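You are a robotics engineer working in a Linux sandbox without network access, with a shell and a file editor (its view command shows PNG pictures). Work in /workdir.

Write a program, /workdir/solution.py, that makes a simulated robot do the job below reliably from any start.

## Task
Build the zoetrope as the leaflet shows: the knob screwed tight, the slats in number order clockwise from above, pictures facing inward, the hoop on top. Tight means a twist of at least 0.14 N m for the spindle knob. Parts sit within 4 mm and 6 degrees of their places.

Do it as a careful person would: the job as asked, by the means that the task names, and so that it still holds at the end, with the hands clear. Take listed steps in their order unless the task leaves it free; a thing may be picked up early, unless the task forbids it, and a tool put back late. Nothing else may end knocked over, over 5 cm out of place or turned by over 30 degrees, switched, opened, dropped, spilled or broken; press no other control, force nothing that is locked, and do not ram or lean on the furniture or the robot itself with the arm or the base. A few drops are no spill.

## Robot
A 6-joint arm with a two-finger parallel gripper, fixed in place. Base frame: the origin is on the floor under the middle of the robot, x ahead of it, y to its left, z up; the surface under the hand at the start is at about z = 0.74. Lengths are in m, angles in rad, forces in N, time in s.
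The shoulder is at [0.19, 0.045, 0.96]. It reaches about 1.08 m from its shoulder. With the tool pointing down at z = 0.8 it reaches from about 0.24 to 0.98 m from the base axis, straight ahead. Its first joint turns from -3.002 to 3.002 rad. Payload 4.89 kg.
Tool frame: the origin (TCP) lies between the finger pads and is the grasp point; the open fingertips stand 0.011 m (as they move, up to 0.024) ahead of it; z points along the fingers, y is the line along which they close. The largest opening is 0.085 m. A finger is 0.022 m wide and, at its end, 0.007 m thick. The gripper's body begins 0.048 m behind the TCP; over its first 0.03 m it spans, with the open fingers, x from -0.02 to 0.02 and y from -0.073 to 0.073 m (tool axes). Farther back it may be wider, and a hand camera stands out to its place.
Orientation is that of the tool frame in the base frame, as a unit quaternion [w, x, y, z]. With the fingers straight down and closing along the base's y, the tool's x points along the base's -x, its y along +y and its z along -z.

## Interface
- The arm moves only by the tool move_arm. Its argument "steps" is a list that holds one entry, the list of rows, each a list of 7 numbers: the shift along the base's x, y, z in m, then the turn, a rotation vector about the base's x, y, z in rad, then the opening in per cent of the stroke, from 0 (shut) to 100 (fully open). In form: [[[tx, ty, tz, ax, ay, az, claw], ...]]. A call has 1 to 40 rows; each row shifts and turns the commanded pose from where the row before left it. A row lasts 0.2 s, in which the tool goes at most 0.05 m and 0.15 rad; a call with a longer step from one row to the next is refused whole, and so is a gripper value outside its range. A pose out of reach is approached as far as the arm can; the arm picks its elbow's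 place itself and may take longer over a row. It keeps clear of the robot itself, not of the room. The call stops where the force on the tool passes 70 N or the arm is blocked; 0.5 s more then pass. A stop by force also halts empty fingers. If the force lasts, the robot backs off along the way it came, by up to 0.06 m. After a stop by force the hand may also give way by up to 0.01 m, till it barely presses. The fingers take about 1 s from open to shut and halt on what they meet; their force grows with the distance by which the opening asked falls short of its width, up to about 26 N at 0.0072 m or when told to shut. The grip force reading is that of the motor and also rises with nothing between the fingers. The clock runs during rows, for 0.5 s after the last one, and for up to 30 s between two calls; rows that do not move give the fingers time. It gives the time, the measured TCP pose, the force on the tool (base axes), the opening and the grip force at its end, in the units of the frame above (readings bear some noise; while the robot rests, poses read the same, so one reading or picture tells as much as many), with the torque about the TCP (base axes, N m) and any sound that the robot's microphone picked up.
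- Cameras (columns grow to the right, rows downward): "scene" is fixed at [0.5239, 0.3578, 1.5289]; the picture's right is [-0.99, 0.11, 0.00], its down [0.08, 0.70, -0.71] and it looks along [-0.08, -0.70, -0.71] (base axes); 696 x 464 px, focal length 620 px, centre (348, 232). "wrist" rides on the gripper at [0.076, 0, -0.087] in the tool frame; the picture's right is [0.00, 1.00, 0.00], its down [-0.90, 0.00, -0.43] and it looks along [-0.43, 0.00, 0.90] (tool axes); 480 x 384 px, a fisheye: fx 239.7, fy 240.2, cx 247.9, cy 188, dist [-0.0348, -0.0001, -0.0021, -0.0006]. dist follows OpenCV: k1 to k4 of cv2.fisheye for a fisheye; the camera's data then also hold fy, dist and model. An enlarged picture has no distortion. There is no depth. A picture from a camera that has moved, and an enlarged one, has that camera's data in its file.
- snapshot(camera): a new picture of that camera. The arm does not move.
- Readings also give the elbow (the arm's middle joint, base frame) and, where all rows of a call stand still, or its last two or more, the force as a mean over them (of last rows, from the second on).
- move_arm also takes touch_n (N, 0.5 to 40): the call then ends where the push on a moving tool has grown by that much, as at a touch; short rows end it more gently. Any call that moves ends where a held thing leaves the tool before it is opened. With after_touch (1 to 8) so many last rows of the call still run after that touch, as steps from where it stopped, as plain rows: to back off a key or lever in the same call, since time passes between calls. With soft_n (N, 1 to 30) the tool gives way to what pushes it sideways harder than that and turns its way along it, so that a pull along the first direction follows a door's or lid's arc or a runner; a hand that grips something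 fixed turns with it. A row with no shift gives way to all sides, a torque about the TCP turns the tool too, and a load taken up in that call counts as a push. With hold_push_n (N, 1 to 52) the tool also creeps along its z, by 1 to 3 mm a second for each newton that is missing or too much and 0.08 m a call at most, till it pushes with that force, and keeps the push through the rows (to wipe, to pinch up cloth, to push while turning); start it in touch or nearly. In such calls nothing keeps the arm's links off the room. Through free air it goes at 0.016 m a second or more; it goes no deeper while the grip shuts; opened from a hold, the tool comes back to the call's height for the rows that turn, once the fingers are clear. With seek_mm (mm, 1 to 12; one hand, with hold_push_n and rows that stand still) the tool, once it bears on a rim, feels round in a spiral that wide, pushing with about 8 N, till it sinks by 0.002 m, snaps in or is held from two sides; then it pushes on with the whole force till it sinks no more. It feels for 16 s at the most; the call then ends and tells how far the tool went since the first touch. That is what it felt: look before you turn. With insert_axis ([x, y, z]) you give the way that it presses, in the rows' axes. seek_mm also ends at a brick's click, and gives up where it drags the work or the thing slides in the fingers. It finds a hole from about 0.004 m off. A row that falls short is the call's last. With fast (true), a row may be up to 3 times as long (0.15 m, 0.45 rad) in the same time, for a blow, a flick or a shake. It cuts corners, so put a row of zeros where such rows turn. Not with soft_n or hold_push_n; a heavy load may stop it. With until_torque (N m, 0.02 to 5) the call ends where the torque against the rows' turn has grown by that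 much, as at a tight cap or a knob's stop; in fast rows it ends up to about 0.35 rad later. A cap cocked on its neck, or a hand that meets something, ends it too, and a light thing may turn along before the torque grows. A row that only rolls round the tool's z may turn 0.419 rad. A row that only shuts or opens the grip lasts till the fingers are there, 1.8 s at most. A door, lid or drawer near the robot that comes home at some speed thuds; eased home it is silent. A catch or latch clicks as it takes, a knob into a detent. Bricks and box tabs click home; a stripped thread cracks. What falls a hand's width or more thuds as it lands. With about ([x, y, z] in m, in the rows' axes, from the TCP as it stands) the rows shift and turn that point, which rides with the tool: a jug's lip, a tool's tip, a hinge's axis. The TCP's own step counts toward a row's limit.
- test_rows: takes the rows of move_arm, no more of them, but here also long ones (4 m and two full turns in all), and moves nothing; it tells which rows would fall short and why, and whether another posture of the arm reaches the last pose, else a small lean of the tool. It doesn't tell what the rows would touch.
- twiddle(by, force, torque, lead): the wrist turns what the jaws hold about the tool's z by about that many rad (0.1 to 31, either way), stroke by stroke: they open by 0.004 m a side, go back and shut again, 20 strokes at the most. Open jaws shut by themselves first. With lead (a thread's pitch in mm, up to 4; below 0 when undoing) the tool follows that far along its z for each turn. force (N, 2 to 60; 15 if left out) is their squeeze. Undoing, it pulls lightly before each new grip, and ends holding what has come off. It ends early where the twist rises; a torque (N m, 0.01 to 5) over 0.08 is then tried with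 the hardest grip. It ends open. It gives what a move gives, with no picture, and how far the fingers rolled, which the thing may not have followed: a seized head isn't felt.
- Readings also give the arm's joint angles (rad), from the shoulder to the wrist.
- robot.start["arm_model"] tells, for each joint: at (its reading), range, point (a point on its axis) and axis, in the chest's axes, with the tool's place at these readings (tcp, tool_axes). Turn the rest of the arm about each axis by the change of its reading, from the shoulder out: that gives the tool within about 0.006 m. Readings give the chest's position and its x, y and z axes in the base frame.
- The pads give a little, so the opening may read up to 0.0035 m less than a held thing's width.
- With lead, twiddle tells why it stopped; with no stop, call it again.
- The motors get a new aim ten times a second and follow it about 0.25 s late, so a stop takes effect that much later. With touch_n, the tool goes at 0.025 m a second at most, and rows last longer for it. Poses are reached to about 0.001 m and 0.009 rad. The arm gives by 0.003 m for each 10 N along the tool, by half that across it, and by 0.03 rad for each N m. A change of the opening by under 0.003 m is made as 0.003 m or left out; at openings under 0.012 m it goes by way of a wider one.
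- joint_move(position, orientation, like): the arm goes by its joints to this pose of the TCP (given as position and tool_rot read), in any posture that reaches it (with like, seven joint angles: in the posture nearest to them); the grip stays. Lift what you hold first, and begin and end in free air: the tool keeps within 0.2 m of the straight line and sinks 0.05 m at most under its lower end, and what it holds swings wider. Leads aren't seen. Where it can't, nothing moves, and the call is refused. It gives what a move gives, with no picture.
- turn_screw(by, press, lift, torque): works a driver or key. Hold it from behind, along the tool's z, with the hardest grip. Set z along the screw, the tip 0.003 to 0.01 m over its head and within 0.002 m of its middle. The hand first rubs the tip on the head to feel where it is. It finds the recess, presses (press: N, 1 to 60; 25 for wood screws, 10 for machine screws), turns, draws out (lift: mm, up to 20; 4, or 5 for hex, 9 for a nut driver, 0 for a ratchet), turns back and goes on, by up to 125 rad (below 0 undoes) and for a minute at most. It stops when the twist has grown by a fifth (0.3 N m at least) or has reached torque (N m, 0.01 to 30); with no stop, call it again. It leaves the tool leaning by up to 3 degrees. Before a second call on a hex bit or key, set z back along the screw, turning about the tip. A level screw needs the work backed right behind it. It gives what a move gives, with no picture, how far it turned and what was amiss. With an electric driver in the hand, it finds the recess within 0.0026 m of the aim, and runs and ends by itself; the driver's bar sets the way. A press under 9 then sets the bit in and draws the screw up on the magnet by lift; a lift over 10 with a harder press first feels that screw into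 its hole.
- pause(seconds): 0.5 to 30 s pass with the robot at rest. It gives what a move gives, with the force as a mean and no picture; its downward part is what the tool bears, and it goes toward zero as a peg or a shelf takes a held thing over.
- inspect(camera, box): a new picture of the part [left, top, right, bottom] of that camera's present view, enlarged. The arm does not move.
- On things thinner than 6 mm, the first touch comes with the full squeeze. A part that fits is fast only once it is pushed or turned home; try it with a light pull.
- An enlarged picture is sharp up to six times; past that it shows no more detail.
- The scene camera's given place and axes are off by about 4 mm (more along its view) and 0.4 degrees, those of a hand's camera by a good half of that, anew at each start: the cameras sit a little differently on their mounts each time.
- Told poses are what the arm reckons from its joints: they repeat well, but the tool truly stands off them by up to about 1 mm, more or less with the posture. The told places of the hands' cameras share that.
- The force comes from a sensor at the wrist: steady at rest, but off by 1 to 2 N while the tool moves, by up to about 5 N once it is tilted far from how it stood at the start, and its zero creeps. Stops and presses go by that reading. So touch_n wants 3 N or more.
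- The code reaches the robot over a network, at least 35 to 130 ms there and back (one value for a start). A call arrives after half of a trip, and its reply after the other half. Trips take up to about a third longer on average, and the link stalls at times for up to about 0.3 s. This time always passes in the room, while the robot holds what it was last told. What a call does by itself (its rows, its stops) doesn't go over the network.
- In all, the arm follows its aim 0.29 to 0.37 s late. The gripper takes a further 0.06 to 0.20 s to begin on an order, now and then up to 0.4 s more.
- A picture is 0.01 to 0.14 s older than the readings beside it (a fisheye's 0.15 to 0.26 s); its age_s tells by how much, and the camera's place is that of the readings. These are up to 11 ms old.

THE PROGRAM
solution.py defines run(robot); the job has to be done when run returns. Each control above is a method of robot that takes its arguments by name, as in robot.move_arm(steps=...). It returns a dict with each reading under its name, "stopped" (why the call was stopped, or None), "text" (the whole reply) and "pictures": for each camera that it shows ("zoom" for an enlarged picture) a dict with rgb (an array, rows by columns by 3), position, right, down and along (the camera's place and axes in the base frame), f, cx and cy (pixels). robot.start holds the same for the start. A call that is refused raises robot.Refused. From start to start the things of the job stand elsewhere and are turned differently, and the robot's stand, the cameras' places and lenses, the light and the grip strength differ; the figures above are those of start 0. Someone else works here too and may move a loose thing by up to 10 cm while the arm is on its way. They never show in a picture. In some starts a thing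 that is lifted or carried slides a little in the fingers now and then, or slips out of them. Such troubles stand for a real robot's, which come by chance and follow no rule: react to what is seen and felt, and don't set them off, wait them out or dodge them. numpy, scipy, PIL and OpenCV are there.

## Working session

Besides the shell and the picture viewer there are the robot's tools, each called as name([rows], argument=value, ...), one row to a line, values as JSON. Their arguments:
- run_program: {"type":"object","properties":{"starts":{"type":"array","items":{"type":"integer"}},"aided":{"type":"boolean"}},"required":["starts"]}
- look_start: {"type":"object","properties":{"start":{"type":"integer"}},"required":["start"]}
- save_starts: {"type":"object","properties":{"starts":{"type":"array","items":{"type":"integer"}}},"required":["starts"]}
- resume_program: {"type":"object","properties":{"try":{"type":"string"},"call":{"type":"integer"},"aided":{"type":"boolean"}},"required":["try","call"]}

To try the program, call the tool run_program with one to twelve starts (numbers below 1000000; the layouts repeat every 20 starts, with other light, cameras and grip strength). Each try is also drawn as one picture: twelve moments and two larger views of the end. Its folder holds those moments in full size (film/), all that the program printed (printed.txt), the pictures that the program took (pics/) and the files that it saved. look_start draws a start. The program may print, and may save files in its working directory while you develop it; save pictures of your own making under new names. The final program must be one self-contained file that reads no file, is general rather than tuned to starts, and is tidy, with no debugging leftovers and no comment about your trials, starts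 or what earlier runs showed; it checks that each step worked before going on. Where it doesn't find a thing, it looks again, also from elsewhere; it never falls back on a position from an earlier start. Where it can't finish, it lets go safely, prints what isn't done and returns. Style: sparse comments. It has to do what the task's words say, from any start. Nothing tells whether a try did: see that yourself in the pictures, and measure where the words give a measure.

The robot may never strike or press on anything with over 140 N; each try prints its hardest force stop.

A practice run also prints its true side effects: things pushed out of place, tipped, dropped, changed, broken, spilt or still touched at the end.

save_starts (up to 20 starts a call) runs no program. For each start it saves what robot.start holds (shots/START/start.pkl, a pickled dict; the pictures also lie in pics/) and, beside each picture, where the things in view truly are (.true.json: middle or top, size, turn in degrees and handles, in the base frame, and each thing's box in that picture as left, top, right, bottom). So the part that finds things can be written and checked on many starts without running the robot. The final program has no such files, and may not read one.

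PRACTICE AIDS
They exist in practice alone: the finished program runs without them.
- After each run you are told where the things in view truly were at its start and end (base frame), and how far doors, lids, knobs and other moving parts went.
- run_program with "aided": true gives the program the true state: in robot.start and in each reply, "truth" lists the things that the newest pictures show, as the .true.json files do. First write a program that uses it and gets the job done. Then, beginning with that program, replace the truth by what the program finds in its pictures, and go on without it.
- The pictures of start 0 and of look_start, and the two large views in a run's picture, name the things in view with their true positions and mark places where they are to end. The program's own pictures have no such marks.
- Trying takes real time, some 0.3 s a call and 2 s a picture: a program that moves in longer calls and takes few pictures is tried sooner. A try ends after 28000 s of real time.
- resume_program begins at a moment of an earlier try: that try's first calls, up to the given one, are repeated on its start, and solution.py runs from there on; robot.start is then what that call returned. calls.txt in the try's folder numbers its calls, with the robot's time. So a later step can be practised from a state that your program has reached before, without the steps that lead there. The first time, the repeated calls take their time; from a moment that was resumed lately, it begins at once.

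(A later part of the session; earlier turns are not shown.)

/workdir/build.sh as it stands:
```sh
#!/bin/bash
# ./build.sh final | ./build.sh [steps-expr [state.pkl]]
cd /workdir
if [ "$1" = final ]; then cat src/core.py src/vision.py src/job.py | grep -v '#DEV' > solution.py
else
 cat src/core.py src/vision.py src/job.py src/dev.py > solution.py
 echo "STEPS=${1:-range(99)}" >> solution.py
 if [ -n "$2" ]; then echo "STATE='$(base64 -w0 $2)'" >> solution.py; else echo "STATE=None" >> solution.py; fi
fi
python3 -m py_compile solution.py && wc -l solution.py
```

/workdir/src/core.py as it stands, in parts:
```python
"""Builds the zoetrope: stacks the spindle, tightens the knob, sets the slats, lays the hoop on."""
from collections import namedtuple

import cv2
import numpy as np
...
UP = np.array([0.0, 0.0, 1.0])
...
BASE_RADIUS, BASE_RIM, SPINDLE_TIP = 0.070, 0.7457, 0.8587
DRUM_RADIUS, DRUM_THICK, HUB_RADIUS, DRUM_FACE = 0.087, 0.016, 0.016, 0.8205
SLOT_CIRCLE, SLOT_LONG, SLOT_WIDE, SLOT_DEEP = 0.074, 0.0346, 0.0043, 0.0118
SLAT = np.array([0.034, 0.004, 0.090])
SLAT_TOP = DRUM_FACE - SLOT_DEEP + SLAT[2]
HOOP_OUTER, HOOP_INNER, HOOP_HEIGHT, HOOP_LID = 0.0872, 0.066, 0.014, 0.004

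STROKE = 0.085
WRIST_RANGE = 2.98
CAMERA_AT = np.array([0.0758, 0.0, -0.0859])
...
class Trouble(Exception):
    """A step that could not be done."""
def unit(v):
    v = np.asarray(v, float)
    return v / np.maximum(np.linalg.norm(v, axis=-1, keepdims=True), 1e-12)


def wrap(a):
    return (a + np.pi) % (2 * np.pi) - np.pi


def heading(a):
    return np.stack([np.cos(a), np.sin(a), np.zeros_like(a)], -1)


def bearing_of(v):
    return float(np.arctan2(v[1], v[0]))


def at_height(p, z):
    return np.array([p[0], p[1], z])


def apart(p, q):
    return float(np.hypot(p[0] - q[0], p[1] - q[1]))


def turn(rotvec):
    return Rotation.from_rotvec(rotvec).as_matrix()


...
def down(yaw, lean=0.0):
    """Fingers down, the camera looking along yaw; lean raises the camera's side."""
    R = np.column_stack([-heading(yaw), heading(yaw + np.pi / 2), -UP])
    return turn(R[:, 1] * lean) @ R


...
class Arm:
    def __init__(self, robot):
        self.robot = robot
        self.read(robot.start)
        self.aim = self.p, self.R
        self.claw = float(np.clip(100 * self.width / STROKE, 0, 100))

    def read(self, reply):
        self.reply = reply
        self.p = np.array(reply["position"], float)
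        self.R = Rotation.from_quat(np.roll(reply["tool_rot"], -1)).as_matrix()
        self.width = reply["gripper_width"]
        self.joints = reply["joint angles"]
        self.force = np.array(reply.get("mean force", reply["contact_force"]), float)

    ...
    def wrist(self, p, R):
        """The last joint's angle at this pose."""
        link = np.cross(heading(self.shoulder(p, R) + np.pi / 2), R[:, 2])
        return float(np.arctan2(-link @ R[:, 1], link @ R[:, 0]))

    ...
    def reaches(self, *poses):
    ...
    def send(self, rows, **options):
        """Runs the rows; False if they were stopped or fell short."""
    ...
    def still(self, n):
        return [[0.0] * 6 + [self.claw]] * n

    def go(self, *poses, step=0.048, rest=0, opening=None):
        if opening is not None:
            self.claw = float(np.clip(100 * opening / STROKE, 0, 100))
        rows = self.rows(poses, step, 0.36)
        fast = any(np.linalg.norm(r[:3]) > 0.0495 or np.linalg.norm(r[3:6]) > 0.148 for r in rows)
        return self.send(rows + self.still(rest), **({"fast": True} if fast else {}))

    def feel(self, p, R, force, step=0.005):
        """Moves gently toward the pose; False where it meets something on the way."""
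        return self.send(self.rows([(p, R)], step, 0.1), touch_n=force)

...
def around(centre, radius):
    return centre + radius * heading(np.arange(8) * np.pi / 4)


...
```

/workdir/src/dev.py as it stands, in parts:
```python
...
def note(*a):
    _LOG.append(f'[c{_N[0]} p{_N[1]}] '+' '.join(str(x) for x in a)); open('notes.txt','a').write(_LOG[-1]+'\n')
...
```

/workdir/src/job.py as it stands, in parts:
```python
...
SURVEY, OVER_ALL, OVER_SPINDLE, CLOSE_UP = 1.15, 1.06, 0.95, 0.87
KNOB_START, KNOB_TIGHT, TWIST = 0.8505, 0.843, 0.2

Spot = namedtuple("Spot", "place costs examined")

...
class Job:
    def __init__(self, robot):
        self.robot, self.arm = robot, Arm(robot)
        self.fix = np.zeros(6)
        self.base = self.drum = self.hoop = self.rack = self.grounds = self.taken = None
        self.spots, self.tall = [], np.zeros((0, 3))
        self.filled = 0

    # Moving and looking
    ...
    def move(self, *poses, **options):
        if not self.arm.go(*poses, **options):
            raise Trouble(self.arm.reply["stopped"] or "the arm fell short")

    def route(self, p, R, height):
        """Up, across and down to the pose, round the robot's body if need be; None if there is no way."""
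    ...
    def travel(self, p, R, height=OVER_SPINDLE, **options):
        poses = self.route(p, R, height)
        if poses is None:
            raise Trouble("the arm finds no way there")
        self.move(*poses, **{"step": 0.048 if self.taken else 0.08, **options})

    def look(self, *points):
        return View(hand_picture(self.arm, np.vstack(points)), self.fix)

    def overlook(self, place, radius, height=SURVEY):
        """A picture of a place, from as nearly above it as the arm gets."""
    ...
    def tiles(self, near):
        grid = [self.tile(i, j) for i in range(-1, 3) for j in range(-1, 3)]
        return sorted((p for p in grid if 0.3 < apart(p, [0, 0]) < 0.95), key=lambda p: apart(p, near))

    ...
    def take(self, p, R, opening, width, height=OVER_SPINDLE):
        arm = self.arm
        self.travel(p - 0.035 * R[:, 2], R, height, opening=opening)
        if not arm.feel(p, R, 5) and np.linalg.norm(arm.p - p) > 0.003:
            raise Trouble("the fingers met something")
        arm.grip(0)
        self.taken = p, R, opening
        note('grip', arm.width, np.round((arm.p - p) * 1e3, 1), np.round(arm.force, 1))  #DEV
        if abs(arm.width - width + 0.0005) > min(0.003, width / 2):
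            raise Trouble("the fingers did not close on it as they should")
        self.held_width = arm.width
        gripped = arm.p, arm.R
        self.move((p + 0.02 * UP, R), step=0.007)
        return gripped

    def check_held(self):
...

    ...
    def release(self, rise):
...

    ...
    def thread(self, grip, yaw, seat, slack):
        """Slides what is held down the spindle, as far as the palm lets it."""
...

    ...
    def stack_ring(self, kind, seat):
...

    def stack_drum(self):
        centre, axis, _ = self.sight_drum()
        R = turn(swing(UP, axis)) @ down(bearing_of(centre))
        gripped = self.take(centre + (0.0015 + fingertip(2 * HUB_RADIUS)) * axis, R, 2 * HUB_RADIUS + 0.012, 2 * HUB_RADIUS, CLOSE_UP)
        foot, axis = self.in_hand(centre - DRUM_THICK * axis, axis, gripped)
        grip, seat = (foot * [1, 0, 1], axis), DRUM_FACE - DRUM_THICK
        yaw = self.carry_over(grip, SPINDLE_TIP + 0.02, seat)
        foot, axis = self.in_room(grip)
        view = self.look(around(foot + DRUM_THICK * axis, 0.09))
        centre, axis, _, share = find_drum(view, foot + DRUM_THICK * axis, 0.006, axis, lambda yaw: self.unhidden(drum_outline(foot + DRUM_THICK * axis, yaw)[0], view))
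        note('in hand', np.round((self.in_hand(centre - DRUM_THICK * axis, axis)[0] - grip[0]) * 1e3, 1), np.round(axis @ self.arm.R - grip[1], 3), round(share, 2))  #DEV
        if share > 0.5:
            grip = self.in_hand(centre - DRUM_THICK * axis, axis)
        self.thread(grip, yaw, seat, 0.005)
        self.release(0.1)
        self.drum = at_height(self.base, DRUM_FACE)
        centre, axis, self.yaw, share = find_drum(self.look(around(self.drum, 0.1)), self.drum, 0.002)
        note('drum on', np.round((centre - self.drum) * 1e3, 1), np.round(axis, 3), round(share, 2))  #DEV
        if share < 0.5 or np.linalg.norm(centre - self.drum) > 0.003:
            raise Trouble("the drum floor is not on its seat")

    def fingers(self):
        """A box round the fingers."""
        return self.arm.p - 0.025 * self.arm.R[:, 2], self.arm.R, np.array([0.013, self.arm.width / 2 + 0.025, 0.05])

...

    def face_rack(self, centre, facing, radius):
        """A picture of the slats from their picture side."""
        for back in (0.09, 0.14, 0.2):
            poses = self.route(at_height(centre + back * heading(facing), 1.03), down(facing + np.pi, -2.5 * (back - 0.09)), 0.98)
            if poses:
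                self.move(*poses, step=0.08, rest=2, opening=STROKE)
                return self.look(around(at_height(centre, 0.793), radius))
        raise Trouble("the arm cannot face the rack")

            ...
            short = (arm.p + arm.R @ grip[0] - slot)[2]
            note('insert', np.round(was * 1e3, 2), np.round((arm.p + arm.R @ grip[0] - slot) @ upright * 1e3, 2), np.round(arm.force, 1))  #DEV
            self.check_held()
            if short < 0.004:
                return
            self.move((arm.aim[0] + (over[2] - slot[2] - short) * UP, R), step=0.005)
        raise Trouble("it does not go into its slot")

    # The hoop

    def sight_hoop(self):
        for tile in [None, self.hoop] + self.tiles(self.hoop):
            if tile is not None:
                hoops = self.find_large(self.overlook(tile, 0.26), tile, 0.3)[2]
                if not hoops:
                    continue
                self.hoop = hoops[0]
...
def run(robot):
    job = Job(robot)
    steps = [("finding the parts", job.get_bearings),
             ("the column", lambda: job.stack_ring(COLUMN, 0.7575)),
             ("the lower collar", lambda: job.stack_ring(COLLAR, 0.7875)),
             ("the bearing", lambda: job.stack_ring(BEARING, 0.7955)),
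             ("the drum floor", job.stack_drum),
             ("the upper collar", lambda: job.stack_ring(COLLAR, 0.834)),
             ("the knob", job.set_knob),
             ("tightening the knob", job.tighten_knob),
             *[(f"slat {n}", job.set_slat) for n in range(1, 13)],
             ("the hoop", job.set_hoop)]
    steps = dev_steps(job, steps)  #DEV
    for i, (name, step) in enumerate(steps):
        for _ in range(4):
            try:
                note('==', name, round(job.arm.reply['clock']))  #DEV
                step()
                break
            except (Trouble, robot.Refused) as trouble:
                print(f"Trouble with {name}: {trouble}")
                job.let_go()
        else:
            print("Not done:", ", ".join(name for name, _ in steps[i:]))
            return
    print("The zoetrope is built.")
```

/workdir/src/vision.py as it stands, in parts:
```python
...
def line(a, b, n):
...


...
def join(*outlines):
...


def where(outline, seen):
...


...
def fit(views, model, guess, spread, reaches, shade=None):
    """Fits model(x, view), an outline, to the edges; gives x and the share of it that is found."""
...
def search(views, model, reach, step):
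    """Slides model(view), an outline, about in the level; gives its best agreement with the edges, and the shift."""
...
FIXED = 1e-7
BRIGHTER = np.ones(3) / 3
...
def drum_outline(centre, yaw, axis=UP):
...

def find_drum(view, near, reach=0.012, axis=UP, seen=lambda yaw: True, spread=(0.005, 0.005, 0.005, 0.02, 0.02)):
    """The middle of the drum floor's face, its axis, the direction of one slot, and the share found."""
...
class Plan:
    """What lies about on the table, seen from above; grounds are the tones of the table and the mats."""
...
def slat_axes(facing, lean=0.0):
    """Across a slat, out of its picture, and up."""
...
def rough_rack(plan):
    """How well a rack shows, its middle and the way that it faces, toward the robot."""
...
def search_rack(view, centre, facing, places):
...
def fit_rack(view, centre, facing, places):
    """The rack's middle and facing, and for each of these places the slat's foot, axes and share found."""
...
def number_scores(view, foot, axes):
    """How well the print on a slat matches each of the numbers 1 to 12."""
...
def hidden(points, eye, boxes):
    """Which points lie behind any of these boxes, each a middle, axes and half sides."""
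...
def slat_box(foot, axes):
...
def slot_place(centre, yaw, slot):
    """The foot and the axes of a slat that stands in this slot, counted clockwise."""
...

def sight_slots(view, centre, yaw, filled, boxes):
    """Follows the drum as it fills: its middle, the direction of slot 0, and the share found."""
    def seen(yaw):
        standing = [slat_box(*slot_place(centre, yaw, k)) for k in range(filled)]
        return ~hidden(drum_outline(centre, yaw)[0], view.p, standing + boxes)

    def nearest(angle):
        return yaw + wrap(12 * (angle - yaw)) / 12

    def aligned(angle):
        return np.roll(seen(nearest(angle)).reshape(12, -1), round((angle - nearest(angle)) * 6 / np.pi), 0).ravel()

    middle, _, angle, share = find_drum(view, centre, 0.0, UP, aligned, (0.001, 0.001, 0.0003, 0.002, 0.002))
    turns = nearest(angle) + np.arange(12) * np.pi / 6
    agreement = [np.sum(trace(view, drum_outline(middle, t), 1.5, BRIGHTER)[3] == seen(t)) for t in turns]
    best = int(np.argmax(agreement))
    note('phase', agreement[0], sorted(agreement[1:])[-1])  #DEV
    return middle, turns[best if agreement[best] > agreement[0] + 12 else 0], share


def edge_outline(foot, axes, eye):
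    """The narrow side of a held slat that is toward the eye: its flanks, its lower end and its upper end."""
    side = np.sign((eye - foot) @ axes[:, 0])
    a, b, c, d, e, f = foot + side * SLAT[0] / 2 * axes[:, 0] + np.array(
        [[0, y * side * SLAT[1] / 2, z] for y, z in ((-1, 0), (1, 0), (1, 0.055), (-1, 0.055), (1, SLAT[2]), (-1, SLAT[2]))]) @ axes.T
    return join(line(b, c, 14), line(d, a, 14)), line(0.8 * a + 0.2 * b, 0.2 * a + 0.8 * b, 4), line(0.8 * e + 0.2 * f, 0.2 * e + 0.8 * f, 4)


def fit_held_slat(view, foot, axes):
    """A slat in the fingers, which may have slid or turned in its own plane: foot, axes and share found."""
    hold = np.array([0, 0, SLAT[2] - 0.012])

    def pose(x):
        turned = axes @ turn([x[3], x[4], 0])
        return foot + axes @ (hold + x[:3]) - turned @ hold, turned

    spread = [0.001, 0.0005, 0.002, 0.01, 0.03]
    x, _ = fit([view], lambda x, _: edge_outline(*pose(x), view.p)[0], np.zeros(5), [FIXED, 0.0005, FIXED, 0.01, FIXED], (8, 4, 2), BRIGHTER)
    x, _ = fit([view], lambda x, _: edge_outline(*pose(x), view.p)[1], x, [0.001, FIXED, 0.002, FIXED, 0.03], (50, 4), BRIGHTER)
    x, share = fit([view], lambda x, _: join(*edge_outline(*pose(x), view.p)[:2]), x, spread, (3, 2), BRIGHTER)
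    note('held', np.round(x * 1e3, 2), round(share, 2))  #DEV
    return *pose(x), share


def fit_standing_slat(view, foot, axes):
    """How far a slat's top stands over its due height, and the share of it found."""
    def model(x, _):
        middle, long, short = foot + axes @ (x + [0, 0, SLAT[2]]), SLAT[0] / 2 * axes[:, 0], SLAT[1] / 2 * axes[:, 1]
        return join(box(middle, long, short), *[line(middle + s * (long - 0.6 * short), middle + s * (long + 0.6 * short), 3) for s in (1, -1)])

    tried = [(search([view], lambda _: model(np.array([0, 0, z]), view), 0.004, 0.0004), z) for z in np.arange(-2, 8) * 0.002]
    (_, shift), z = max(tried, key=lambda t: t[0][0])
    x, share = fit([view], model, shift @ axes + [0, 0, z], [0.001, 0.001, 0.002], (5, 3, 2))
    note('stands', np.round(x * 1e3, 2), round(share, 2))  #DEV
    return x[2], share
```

```bash
cd /workdir
python3 - <<'E'
def edit(path):
    global s,P
    P=path; s=open(path).read()
def rep(a,b,new):
    global s
    i=s.index(a); j=s.index(b,i) if b else len(s)
    s=s[:i]+new+s[j:]
def sub(a,b):
    global s
    assert a in s,a
    s=s.replace(a,b)
def save(): open(P,'w').write(s)

edit('src/core.py')
sub("0.0872, 0.066, 0.014, 0.004","0.0872, 0.066, 0.014, 0.006")
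sub('''                self.aim = self.p, self.R
                return False
        return True
''','''                self.aim = self.p, self.R
                return False
            if np.linalg.norm(self.p - p) > 0.002 and np.linalg.norm(self.force) < 4:
                note('ASTRAY', np.round((self.p - p) * 1e3, 1), options, self.reply['text'][:150])  #DEV
                self.aim = self.p, self.R
        return True
''')
rep('    def go(self','    def feel(','''    def go(self, *poses, step=0.048, rest=False, opening=None):
        """Moves through the poses; with rest, the arm then stands still enough for a picture."""
        if opening is not None:
            self.claw = float(np.clip(100 * opening / STROKE, 0, 100))
        rows = self.rows(poses, step, 0.36)
        fast = any(np.linalg.norm(r[:3]) > 0.0495 or np.linalg.norm(r[3:6]) > 0.148 for r in rows)
        if not self.send(rows + self.still(rest * (4 if fast else 2)), **({"fast": True} if fast else {})):
            return False
        return np.allclose(self.aim[0], poses[-1][0]) or self.send(self.rows(poses[-1:], 0.02, 0.1) + self.still(2 * rest))

''')
save()

edit('src/vision.py')
rep('def sight_slots(','def edge_outline','''def sight_slot(view, centre, yaw, slot, boxes):
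    """The drum's middle, the direction of slot 0, the foot of a slat in this slot, and the share of that slot found."""
    def seen(angle):
        return ~hidden(drum_outline(centre, angle)[0], view.p, boxes)

    centre, axis, angle, _ = find_drum(view, centre, 0.002, UP, seen, (0.001, 0.001, 0.0003, 0.003, 0.003))
    yaw += wrap(12 * (angle - yaw)) / 12
    own = where(drum_outline(centre, yaw, axis), seen(yaw))
    points, tangents, shown = (np.split(part, 12)[slot] for part in own)
    shift, share = fit([view], lambda x, _: (points + x, tangents, shown), np.zeros(3), [0.0003, 0.0003, FIXED], (3, 2), BRIGHTER)
    note('slot', np.round(shift[:2] * 1e3, 2), np.round(axis[:2], 3), round(share, 2))  #DEV
    return centre, yaw, points.mean(0) + shift - SLOT_DEEP * UP, share


''')
rep('def fit_held_slat','def fit_standing_slat','''def fit_held_slat(view, foot, axes):
    """A slat in the fingers, which may have slid or turned in its own plane: foot, axes and share found."""
    hold = np.array([0, 0, SLAT[2] - 0.012])

    def pose(x):
        turned = axes @ turn([x[3], x[4], 0])
        return foot + axes @ (hold + x[:3]) - turned @ hold, turned

    x, _ = fit([view], lambda x, _: edge_outline(*pose(x), view.p)[0], np.zeros(5), [FIXED, 0.0005, FIXED, 0.01, FIXED], (8, 4, 2), BRIGHTER)
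    x, _ = fit([view], lambda x, _: edge_outline(*pose(x), view.p)[1], x, [0.001, FIXED, 0.001, FIXED, 0.02], (50, 4), BRIGHTER)
    x, share = fit([view], lambda x, _: join(*edge_outline(*pose(x), view.p)), x, [0.001, 0.0005, 0.001, 0.01, 0.02], (3, 2), BRIGHTER)
    note('held', np.round(x * 1e3, 2), round(share, 2))  #DEV
    return *pose(x), share


''')
rep('def edge_outline','def fit_held_slat','''def edge_outline(foot, axes, eye):
    """The narrow side of a held slat that is toward the eye: its flanks, and its lower end."""
    side = np.sign((eye - foot) @ axes[:, 0])
    corners = [[side * SLAT[0] / 2, y * side * SLAT[1] / 2, z] for y, z in ((-1, 0), (1, 0), (1, 0.055), (-1, 0.055))]
    a, b, c, d = foot + np.array(corners) @ axes.T
    return join(line(b, c, 14), line(d, a, 14)), line(0.8 * a + 0.2 * b, 0.2 * a + 0.8 * b, 4)


''')
s+='''

def standing_slats(view, centre):
    """From above the drum: the direction of one slot, and which slots hold a slat, clockwise from it."""
    def outline(yaw):
        return join(drum_outline(centre, yaw), drum_outline(at_height(centre, SLAT_TOP), yaw))

    yaw = max(np.arange(24) * np.pi / 144, key=lambda yaw: search([view], lambda _: outline(yaw), 0.002, 0.002)[0])
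    fits = [fit_standing_slat(view, *slot_place(centre, yaw, slot)) for slot in range(12)]
    return yaw, np.array([share > 0.5 for _, share in fits])
'''
save()

edit('src/job.py')
s=s.replace("rest=2","rest=True")
sub('''        self.base = self.drum = self.hoop = self.rack = self.grounds = self.taken = None
        self.spots, self.tall = [], np.zeros((0, 3))
        self.filled = 0
''','''        self.base = self.drum = self.hoop = self.rack = self.side = self.spare = self.grounds = None
        self.taken = self.held_width = self.lost = self.yaw = None
        self.spots, self.tall = [], np.zeros((0, 3))
        self.places, self.standing, self.unsure = {}, set(), False
''')
sub('''        arm = self.arm
        if self.taken and arm.width > 0.002 and np.linalg''','''        arm = self.arm
        self.unsure = True
        if self.taken:
            self.lost = arm.p
        if self.taken and arm.width > 0.002 and np.linalg''')
sub('''        self.thread(grip, yaw, seat, 0.005)
        self.release(0.1)
        self.drum = at_height(self.base, DRUM_FACE)
        centre, axis, self.yaw, share = find_drum(self.look(around(self.drum, 0.1)), self.drum, 0.002)
        note('drum on', np.round((centre - self.drum) * 1e3, 1), np.round(axis, 3), round(share, 2))  #DEV
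        if share < 0.5 or np.linalg.norm(centre - self.drum) > 0.003:
            raise Trouble("the drum floor is not on its seat")
''','''        self.thread(grip, yaw, seat, 0.005)
        self.release(0.1)
        due = at_height(self.base, DRUM_FACE)
        centre, axis, self.yaw, share = find_drum(self.look(around(due, 0.1)), due, 0.004)
        note('drum on', np.round((centre - due) * 1e3, 1), np.round(axis, 3), round(share, 2))  #DEV
        if share < 0.5 or abs(centre[2] - DRUM_FACE) > 0.003:
            raise Trouble("the drum floor is not on its seat")
        self.spare = self.drum - DRUM_THICK * UP
        self.drum, self.base = at_height(centre, DRUM_FACE), at_height(centre, BASE_RIM)
''')
rep('    def face_rack(','    # The hoop','''    def face_rack(self, centre, facing):
        """A picture of the slats from their picture side."""
        for back in (0.09, 0.14, 0.2):
            poses = self.route(at_height(centre + back * heading(facing), 1.03), down(facing + np.pi, -2.5 * (back - 0.09)), 0.98)
            if poses:
                self.move(*poses, step=0.08, rest=True, opening=STROKE)
                return self.look(around(at_height(centre, 0.793), 0.17))
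        raise Trouble("the arm cannot face the rack")

    def locate_rack(self, places):
        """Finds the rack by the slats in these places; gives a picture of them, or None."""
        near = self.rack[0] if self.rack else self.hoop + 0.1 * unit(self.hoop * [1, 1, 0])
        for tile in [near] + self.tiles(near)[:5]:
            tile = at_height(tile, 0.79)
            score, centre, facing = rough_rack(Plan(self.overlook(tile, 0.36), self.grounds, tile, 0.4))
            note('rough rack', round(score, 2), centre, round(facing, 2))  #DEV
            if score > 0.25:
                view = self.face_rack(centre, facing)
                centre, facing, slats = fit_rack(view, *search_rack(view, centre, facing, places), places)
                if np.median([share for *_, share in slats.values()]) > 0.6:
                    self.rack = centre, facing
                    self.tall = self.tall[np.any(np.abs((self.tall - centre) @ slat_axes(facing))[:, :2] > [0.25, 0.13], 1)]
                    return view

    def read_rack(self):
        """Reads which number stands in which place, and makes the slot nearest to the rack the first."""
        view = self.locate_rack(range(12))
        if not view:
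            raise Trouble("the rack is not to be seen")
        scores = np.array([number_scores(view, foot, axes) for foot, axes, _ in fit_rack(view, *self.rack, range(12))[2].values()])
        places, numbers = linear_sum_assignment(-scores)
        note('rack', self.rack, numbers + 1, np.round(scores[places, numbers].min(), 2))  #DEV
        if np.median(scores[places, numbers]) < 0.55:
            raise Trouble("the numbers cannot be read")
        self.places = dict(zip(numbers, places))
        self.yaw = self.station() + wrap(12 * (self.yaw - self.station())) / 12

    def station(self):
        """The side of the drum at which the slats go in."""
        return bearing_of(self.rack[0] + 0.08 * heading(self.rack[1]) - self.drum)

    def in_rack(self, k, view):
        """The foot and the axes of slat k, checked by its number; None if it is not in its place."""
        *rack, slats = fit_rack(view, *self.rack, list(self.places.values()))
        foot, axes, share = slats[self.places[k]]
        scores = number_scores(view, foot, axes)
        note('slat', k + 1, np.round(foot, 4), round(share, 2), round(scores[k], 2), np.round((rack[0] - self.rack[0])[:2] * 1e3, 1))  #DEV
        if share > 0.55 and scores[k] > max(0.5, scores.max() - 0.1):
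            self.rack = tuple(rack)
            return foot, slat_axes(rack[1])

    def sight_slat(self, k):
        found = k in self.places and self.in_rack(k, self.face_rack(*self.rack))
        if not found and k in self.places and self.lost is None:
            view = self.locate_rack(list(self.places.values()))
            found = view and self.in_rack(k, view)
        return found or self.stand_up(k)

    def stand_up(self, k):
        raise Trouble("it is not to be seen")

    def slat_pose(self, grip, angle, out, over):
        """The pose that holds a slat by the drum, so far out from its slots and over its face; grip is its foot and axes in the tool frame."""
        R = slat_axes(angle + np.pi) @ grip[1].T
        return self.drum + (SLOT_CIRCLE + out) * heading(angle) + over * UP - R @ grip[0], R

    def take_slat(self, k):
        foot, axes = self.sight_slat(k)
        angle = self.yaw - k * np.pi / 6
        for lean, flip in [(lean, flip) for lean in (0, 0.2, -0.2, 0.35, -0.35, 0.5, -0.5) for flip in (0, np.pi)]:
            R = down(bearing_of(axes[:, 0]) + flip, lean)
            p = foot + (SLAT[2] - 0.012) * UP - 0.012 * R[:, 2]
            grip = (foot - p) @ R, R.T @ axes
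            rolls = [self.arm.wrist(*self.slat_pose(grip, angle + d, 0, 0)) for d in (-0.1, 0.2, 0.5, 0.8)]
            poses = np.abs(rolls).max() < WRIST_RANGE and self.route(p + 0.1 * UP, R, OVER_SPINDLE)
            if poses and self.arm.reaches(*poses, (p, R)):
                break
        else:
            raise Trouble("it is out of reach")
        self.move(*poses, step=0.08, opening=0.02)
        p1, R1 = self.take(p, R, 0.02, SLAT[1], 0)
        self.move((p + 0.1 * UP, R), step=0.03)
        note('lean', lean, round(flip))  #DEV
        return (foot - p1) @ R1 * [1, 0, 1] + [0, grip[0][1], 0], grip[1]

    def bring_slat(self, grip, angle):
        """Carries the slat out by the rack's front to the side of the drum; over the drum only where that is in the way."""
        start, turned = self.arm.aim
        p, R = self.slat_pose(grip, angle, 0.035, 0.025)
        ahead = (start - self.rack[0]) @ heading(self.rack[1])
        if abs(ahead) < 0.05 and apart(start, self.rack[0]) < 0.15:
            start = start + (0.075 - ahead) * heading(self.rack[1])
        if min(apart(start + s * (p - start), self.drum) for s in np.linspace(0, 0.9, 10)) < 0.1:
            start = at_height(start, p[2] + 0.075)
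        self.move((start, turned), (at_height(p, max(start[2], p[2])), R), (p, R))

    def face_slot(self, k, grip):
        """Holds the slat beside its slot and sights both in one picture: the grip anew, and the slat's due foot and axes."""
        arm = self.arm
        for _ in range(3):
            self.move(self.slat_pose(grip, self.yaw - k * np.pi / 6, 0.01, 0.02), step=0.02, rest=True)
            self.check_held()
            foot, axes = arm.p + arm.R @ grip[0], arm.R @ grip[1]
            view = self.look(around(self.drum + 0.03 * unit((foot - self.drum) * [1, 1, 0]), 0.07))
            foot, axes, share = fit_held_slat(view, foot, axes)
            if share > 0.5:
                grip = (foot - arm.p) @ arm.R, arm.R.T @ axes
            boxes = [slat_box(*slot_place(self.drum, self.yaw, j)) for j in self.standing]
            boxes += [slat_box(foot, axes), (self.drum + 0.018 * UP, np.eye(3), np.array([0.017, 0.017, 0.02])), self.fingers()]
            centre, yaw, slot, found = sight_slot(view, self.drum, self.yaw, k, boxes)
            note('drum', np.round((centre - self.drum) * 1e3, 2), round(wrap(yaw - self.yaw), 3))  #DEV
            if found > 0.5:
                near, self.yaw = abs(yaw - self.yaw) < 0.08, yaw
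                if near:
                    return grip, slot, slot_place(centre, yaw, k)[1]
        raise Trouble("its slot is not clear")

    def insert(self, k, grip):
        """Lines the slat's foot up just over its slot and lowers it in; where it lands on the face, looks again."""
        arm = self.arm
        for across, inward in NUDGES:
            grip, slot, upright = self.face_slot(k, grip)
            over, R = slot + upright @ [across, inward, SLOT_DEEP + 0.003], upright @ grip[1].T
            self.move((over + 0.012 * UP - R @ grip[0], R))
            arm.feel(over - R @ grip[0], R, 4)
            for _ in range(4):
                error = (over - arm.p - arm.R @ grip[0]) * [1, 1, 0]
                if np.all(np.abs(error @ upright) <= [0.0005, 0.0003, 1]):
                    break
                self.move((arm.aim[0] + error, R), step=0.005)
            was = (arm.p + arm.R @ grip[0] - slot) @ upright  #DEV
            arm.feel(arm.aim[0] + (slot[2] + 0.0015 - (arm.p + arm.R @ grip[0])[2]) * UP, R, 4, 0.002)
            short = (arm.p + arm.R @ grip[0] - slot)[2]
            note('insert', np.round(was * 1e3, 2), np.round((arm.p + arm.R @ grip[0] - slot) @ upright * 1e3, 2), np.round(arm.force, 1))  #DEV
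            self.check_held()
            if short < 0.004:
                return
            self.move((arm.p + 0.015 * UP, R), step=0.01)
            if short > 0.009:
                grip = grip[0] - (short - 0.0075) * grip[1][:, 2], grip[1]
        raise Trouble("it does not go into its slot")

    def turn_drum(self, angle):
        """Turns the drum by the slat that the fingers still hold."""
        p, R = self.arm.aim
        turns = [turn(a * UP) for a in np.linspace(0, angle, int(abs(angle) / 0.08) + 2)[1:]]
        self.move(*[(self.drum + T @ (p - self.drum), T @ R) for T in turns])
        self.yaw += angle

    def set_slat(self, k):
        grip = self.take_slat(k)
        self.bring_slat(grip, self.yaw - k * np.pi / 6)
        self.insert(k, grip)
        self.places.pop(k, None)
        if k < 11:
            self.turn_drum(np.clip(wrap(self.station() - self.yaw + (k + 1) * np.pi / 6), 0, 0.8))
        self.release(0.05)
        foot, axes = slot_place(self.drum, self.yaw, k)
        proud, share = fit_standing_slat(self.look(around(foot + SLAT[2] * UP, 0.03)), foot, axes)
        if share < 0.4 or proud > 0.005:
            raise Trouble("it does not stand in its slot")
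        self.standing.add(k)
        self.lost = None

    def count_slats(self):
        """Looks which slots hold a slat, allowing that the drum has turned."""
        yaw, filled = standing_slats(self.over_drum(), self.drum)
        due = np.array([k in self.standing for k in range(12)])
        turns = yaw - np.arange(12) * np.pi / 6
        best = max(range(12), key=lambda j: np.roll(filled, -j) @ due - 0.1 * abs(wrap(turns[j] - self.yaw)))
        note('count', filled * 1, round(wrap(turns[best] - self.yaw), 3))  #DEV
        self.yaw, self.standing = turns[best], set(np.flatnonzero(np.roll(filled, -best)))
        self.places = {k: place for k, place in self.places.items() if k not in self.standing}
        self.unsure = False

    def over_drum(self):
        """A picture from straight over the spindle."""
        yaw = bearing_of(self.drum)
        self.travel(at_height(self.drum + CAMERA_AT[0] * heading(yaw), 1.05), down(yaw), rest=True, opening=STROKE)
        return self.look(around(at_height(self.drum, SLAT_TOP), 0.1))

    def set_slats(self, count):
        if not self.places and not self.standing:
            self.read_rack()
        if self.unsure:
            self.count_slats()
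        for k in sorted(set(range(count)) - self.standing):
            self.set_slat(k)

''')
sub('''*[(f"slat {n}", job.set_slat) for n in range(1, 13)],''','''*[(f"slat {n}", partial(job.set_slats, n)) for n in range(1, 13)],''')
for a,b in (("COLUMN, 0.7575",)*2,("COLLAR, 0.7875",)*2,("BEARING, 0.7955",)*2,("COLLAR, 0.834",)*2):
    sub(f"lambda: job.stack_ring({a})",f"partial(job.stack_ring, {a})")
sub("KNOB_START, KNOB_TIGHT, TWIST = 0.8505, 0.843, 0.2\n","KNOB_START, KNOB_TIGHT, TWIST = 0.8505, 0.843, 0.2\nNUDGES = 0.001 * np.array([(0, 0), (0, 0), (0, 0.6), (0, -0.6), (1, 0), (-1, 0), (0, 1.2), (0, -1.2), (2, 0), (-2, 0)])\n")
save()
edit('src/core.py')
sub("from collections import namedtuple\n","from collections import namedtuple\nfrom functools import partial\n")
save()
E
cat > tmp/ed.py <<'E'
class F:
    def __init__(s,name): s.P=f'/workdir/src/{name}.py'; s.s=open(s.P).read()
    def __enter__(s): return s
    def __exit__(s,t,*a):
        if t is None: open(s.P,'w').write(s.s)
    def rep(s,a,b,new):
        i=s.s.index(a); j=s.s.index(b,i) if b else len(s.s); s.s=s.s[:i]+new+s.s[j:]
    def sub(s,a,b):
        assert a in s.s,a
        s.s=s.s.replace(a,b)
E
cat > src/x_drop.py <<'E'
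# dev: drop some slats on their way, take pictures
import pickle
DROPS={1:.35,3:.6,5:.8,6:1.1,8:.15,10:1.3}
_set=Job.set_slat; _DATA=[]
def _drop(self,k,s):
    arm=self.arm; grip=self.take_slat(k); a=self.yaw-k*np.pi/6
    if s>1:
        self.bring_slat(grip,a); self.move(self.slat_pose(grip,a,0.01 if s<1.2 else -0.002,0.02 if s<1.2 else 0.006)); arm.grip(0.02)
    else:
        go=arm.go
        def cut(*poses,**o):
            rows=arm.rows(poses,0.048,0.36); n=max(1,int(s*len(rows)))
            for r in rows[n-1:]: r[6]=24.
            arm.claw=24.; arm.send(rows[:n+3],fast=True); return True
        arm.go=cut; self.bring_slat(grip,a); del arm.go
    self.taken=None; self.lost=arm.p; arm.go((at_height(arm.p,max(arm.p[2],0.97)),arm.R))
def set_slat(self,k):
    if k not in DROPS: return _set(self,k)
    _drop(self,k,DROPS.pop(k)); self.places.pop(k); self.standing.add(k)
    c=at_height(self.lost,0.76); self.arm.claw=100.
    for h,r in((1.1,0.2),):
        self.overlook(c,r,h); T=self.robot.snapshot(camera='wrist').get('truth'); _DATA.append(dict(k=k,lost=c,n=_N[1]-1,truth=T,drum=self.drum,yaw=self.yaw,standing=set(self.standing),places=dict(self.places),rack=self.rack))
    pickle.dump(_DATA,open('log.pkl','wb'))
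    self.standing.discard(k); GONE.add(k)
GONE=set()
def set_slats(self,count):
    if not self.places and not self.standing: self.read_rack()
    if self.unsure or count==12: self.count_slats()
    k=count-1
    if k not in self.standing and k not in GONE: set_slat(self,k)
Job.set_slats=set_slats
E
python3 - <<'E'
s=open('/workdir/build.sh').read()
s=s.replace("src/job.py src/dev.py >","src/job.py src/dev.py $EXTRA >")
open('/workdir/build.sh','w').write(s)
E
EXTRA=src/x_drop.py ./build.sh '[i for i in range(20) if i not in (5,6,7)]'
```

```text
1451 solution.py
```

```bash
cd /workdir && wc -l src/*.py && cat build.sh
```

```text
  271 src/core.py
   24 src/dev.py
   24 src/e1.py
   32 src/e2.py
   18 src/e3.py
   38 src/e4.py
   53 src/e5.py
   38 src/e6.py
    7 src/e7.py
   25 src/e8.py
   13 src/e9.py
   46 src/explib.py
  679 src/job.py
   37 src/vis0.py
  444 src/vision.py
   31 src/x_drop.py
 1780 total
#!/bin/bash
# ./build.sh final | ./build.sh [steps-expr [state.pkl]]
cd /workdir
if [ "$1" = final ]; then cat src/core.py src/vision.py src/job.py | grep -v '#DEV' > solution.py
else
 cat src/core.py src/vision.py src/job.py src/dev.py $EXTRA > solution.py
 echo "STEPS=${1:-range(99)}" >> solution.py
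 if [ -n "$2" ]; then echo "STATE='$(base64 -w0 $2)'" >> solution.py; else echo "STATE=None" >> solution.py; fi
fi
python3 -m py_compile solution.py && wc -l solution.py
```

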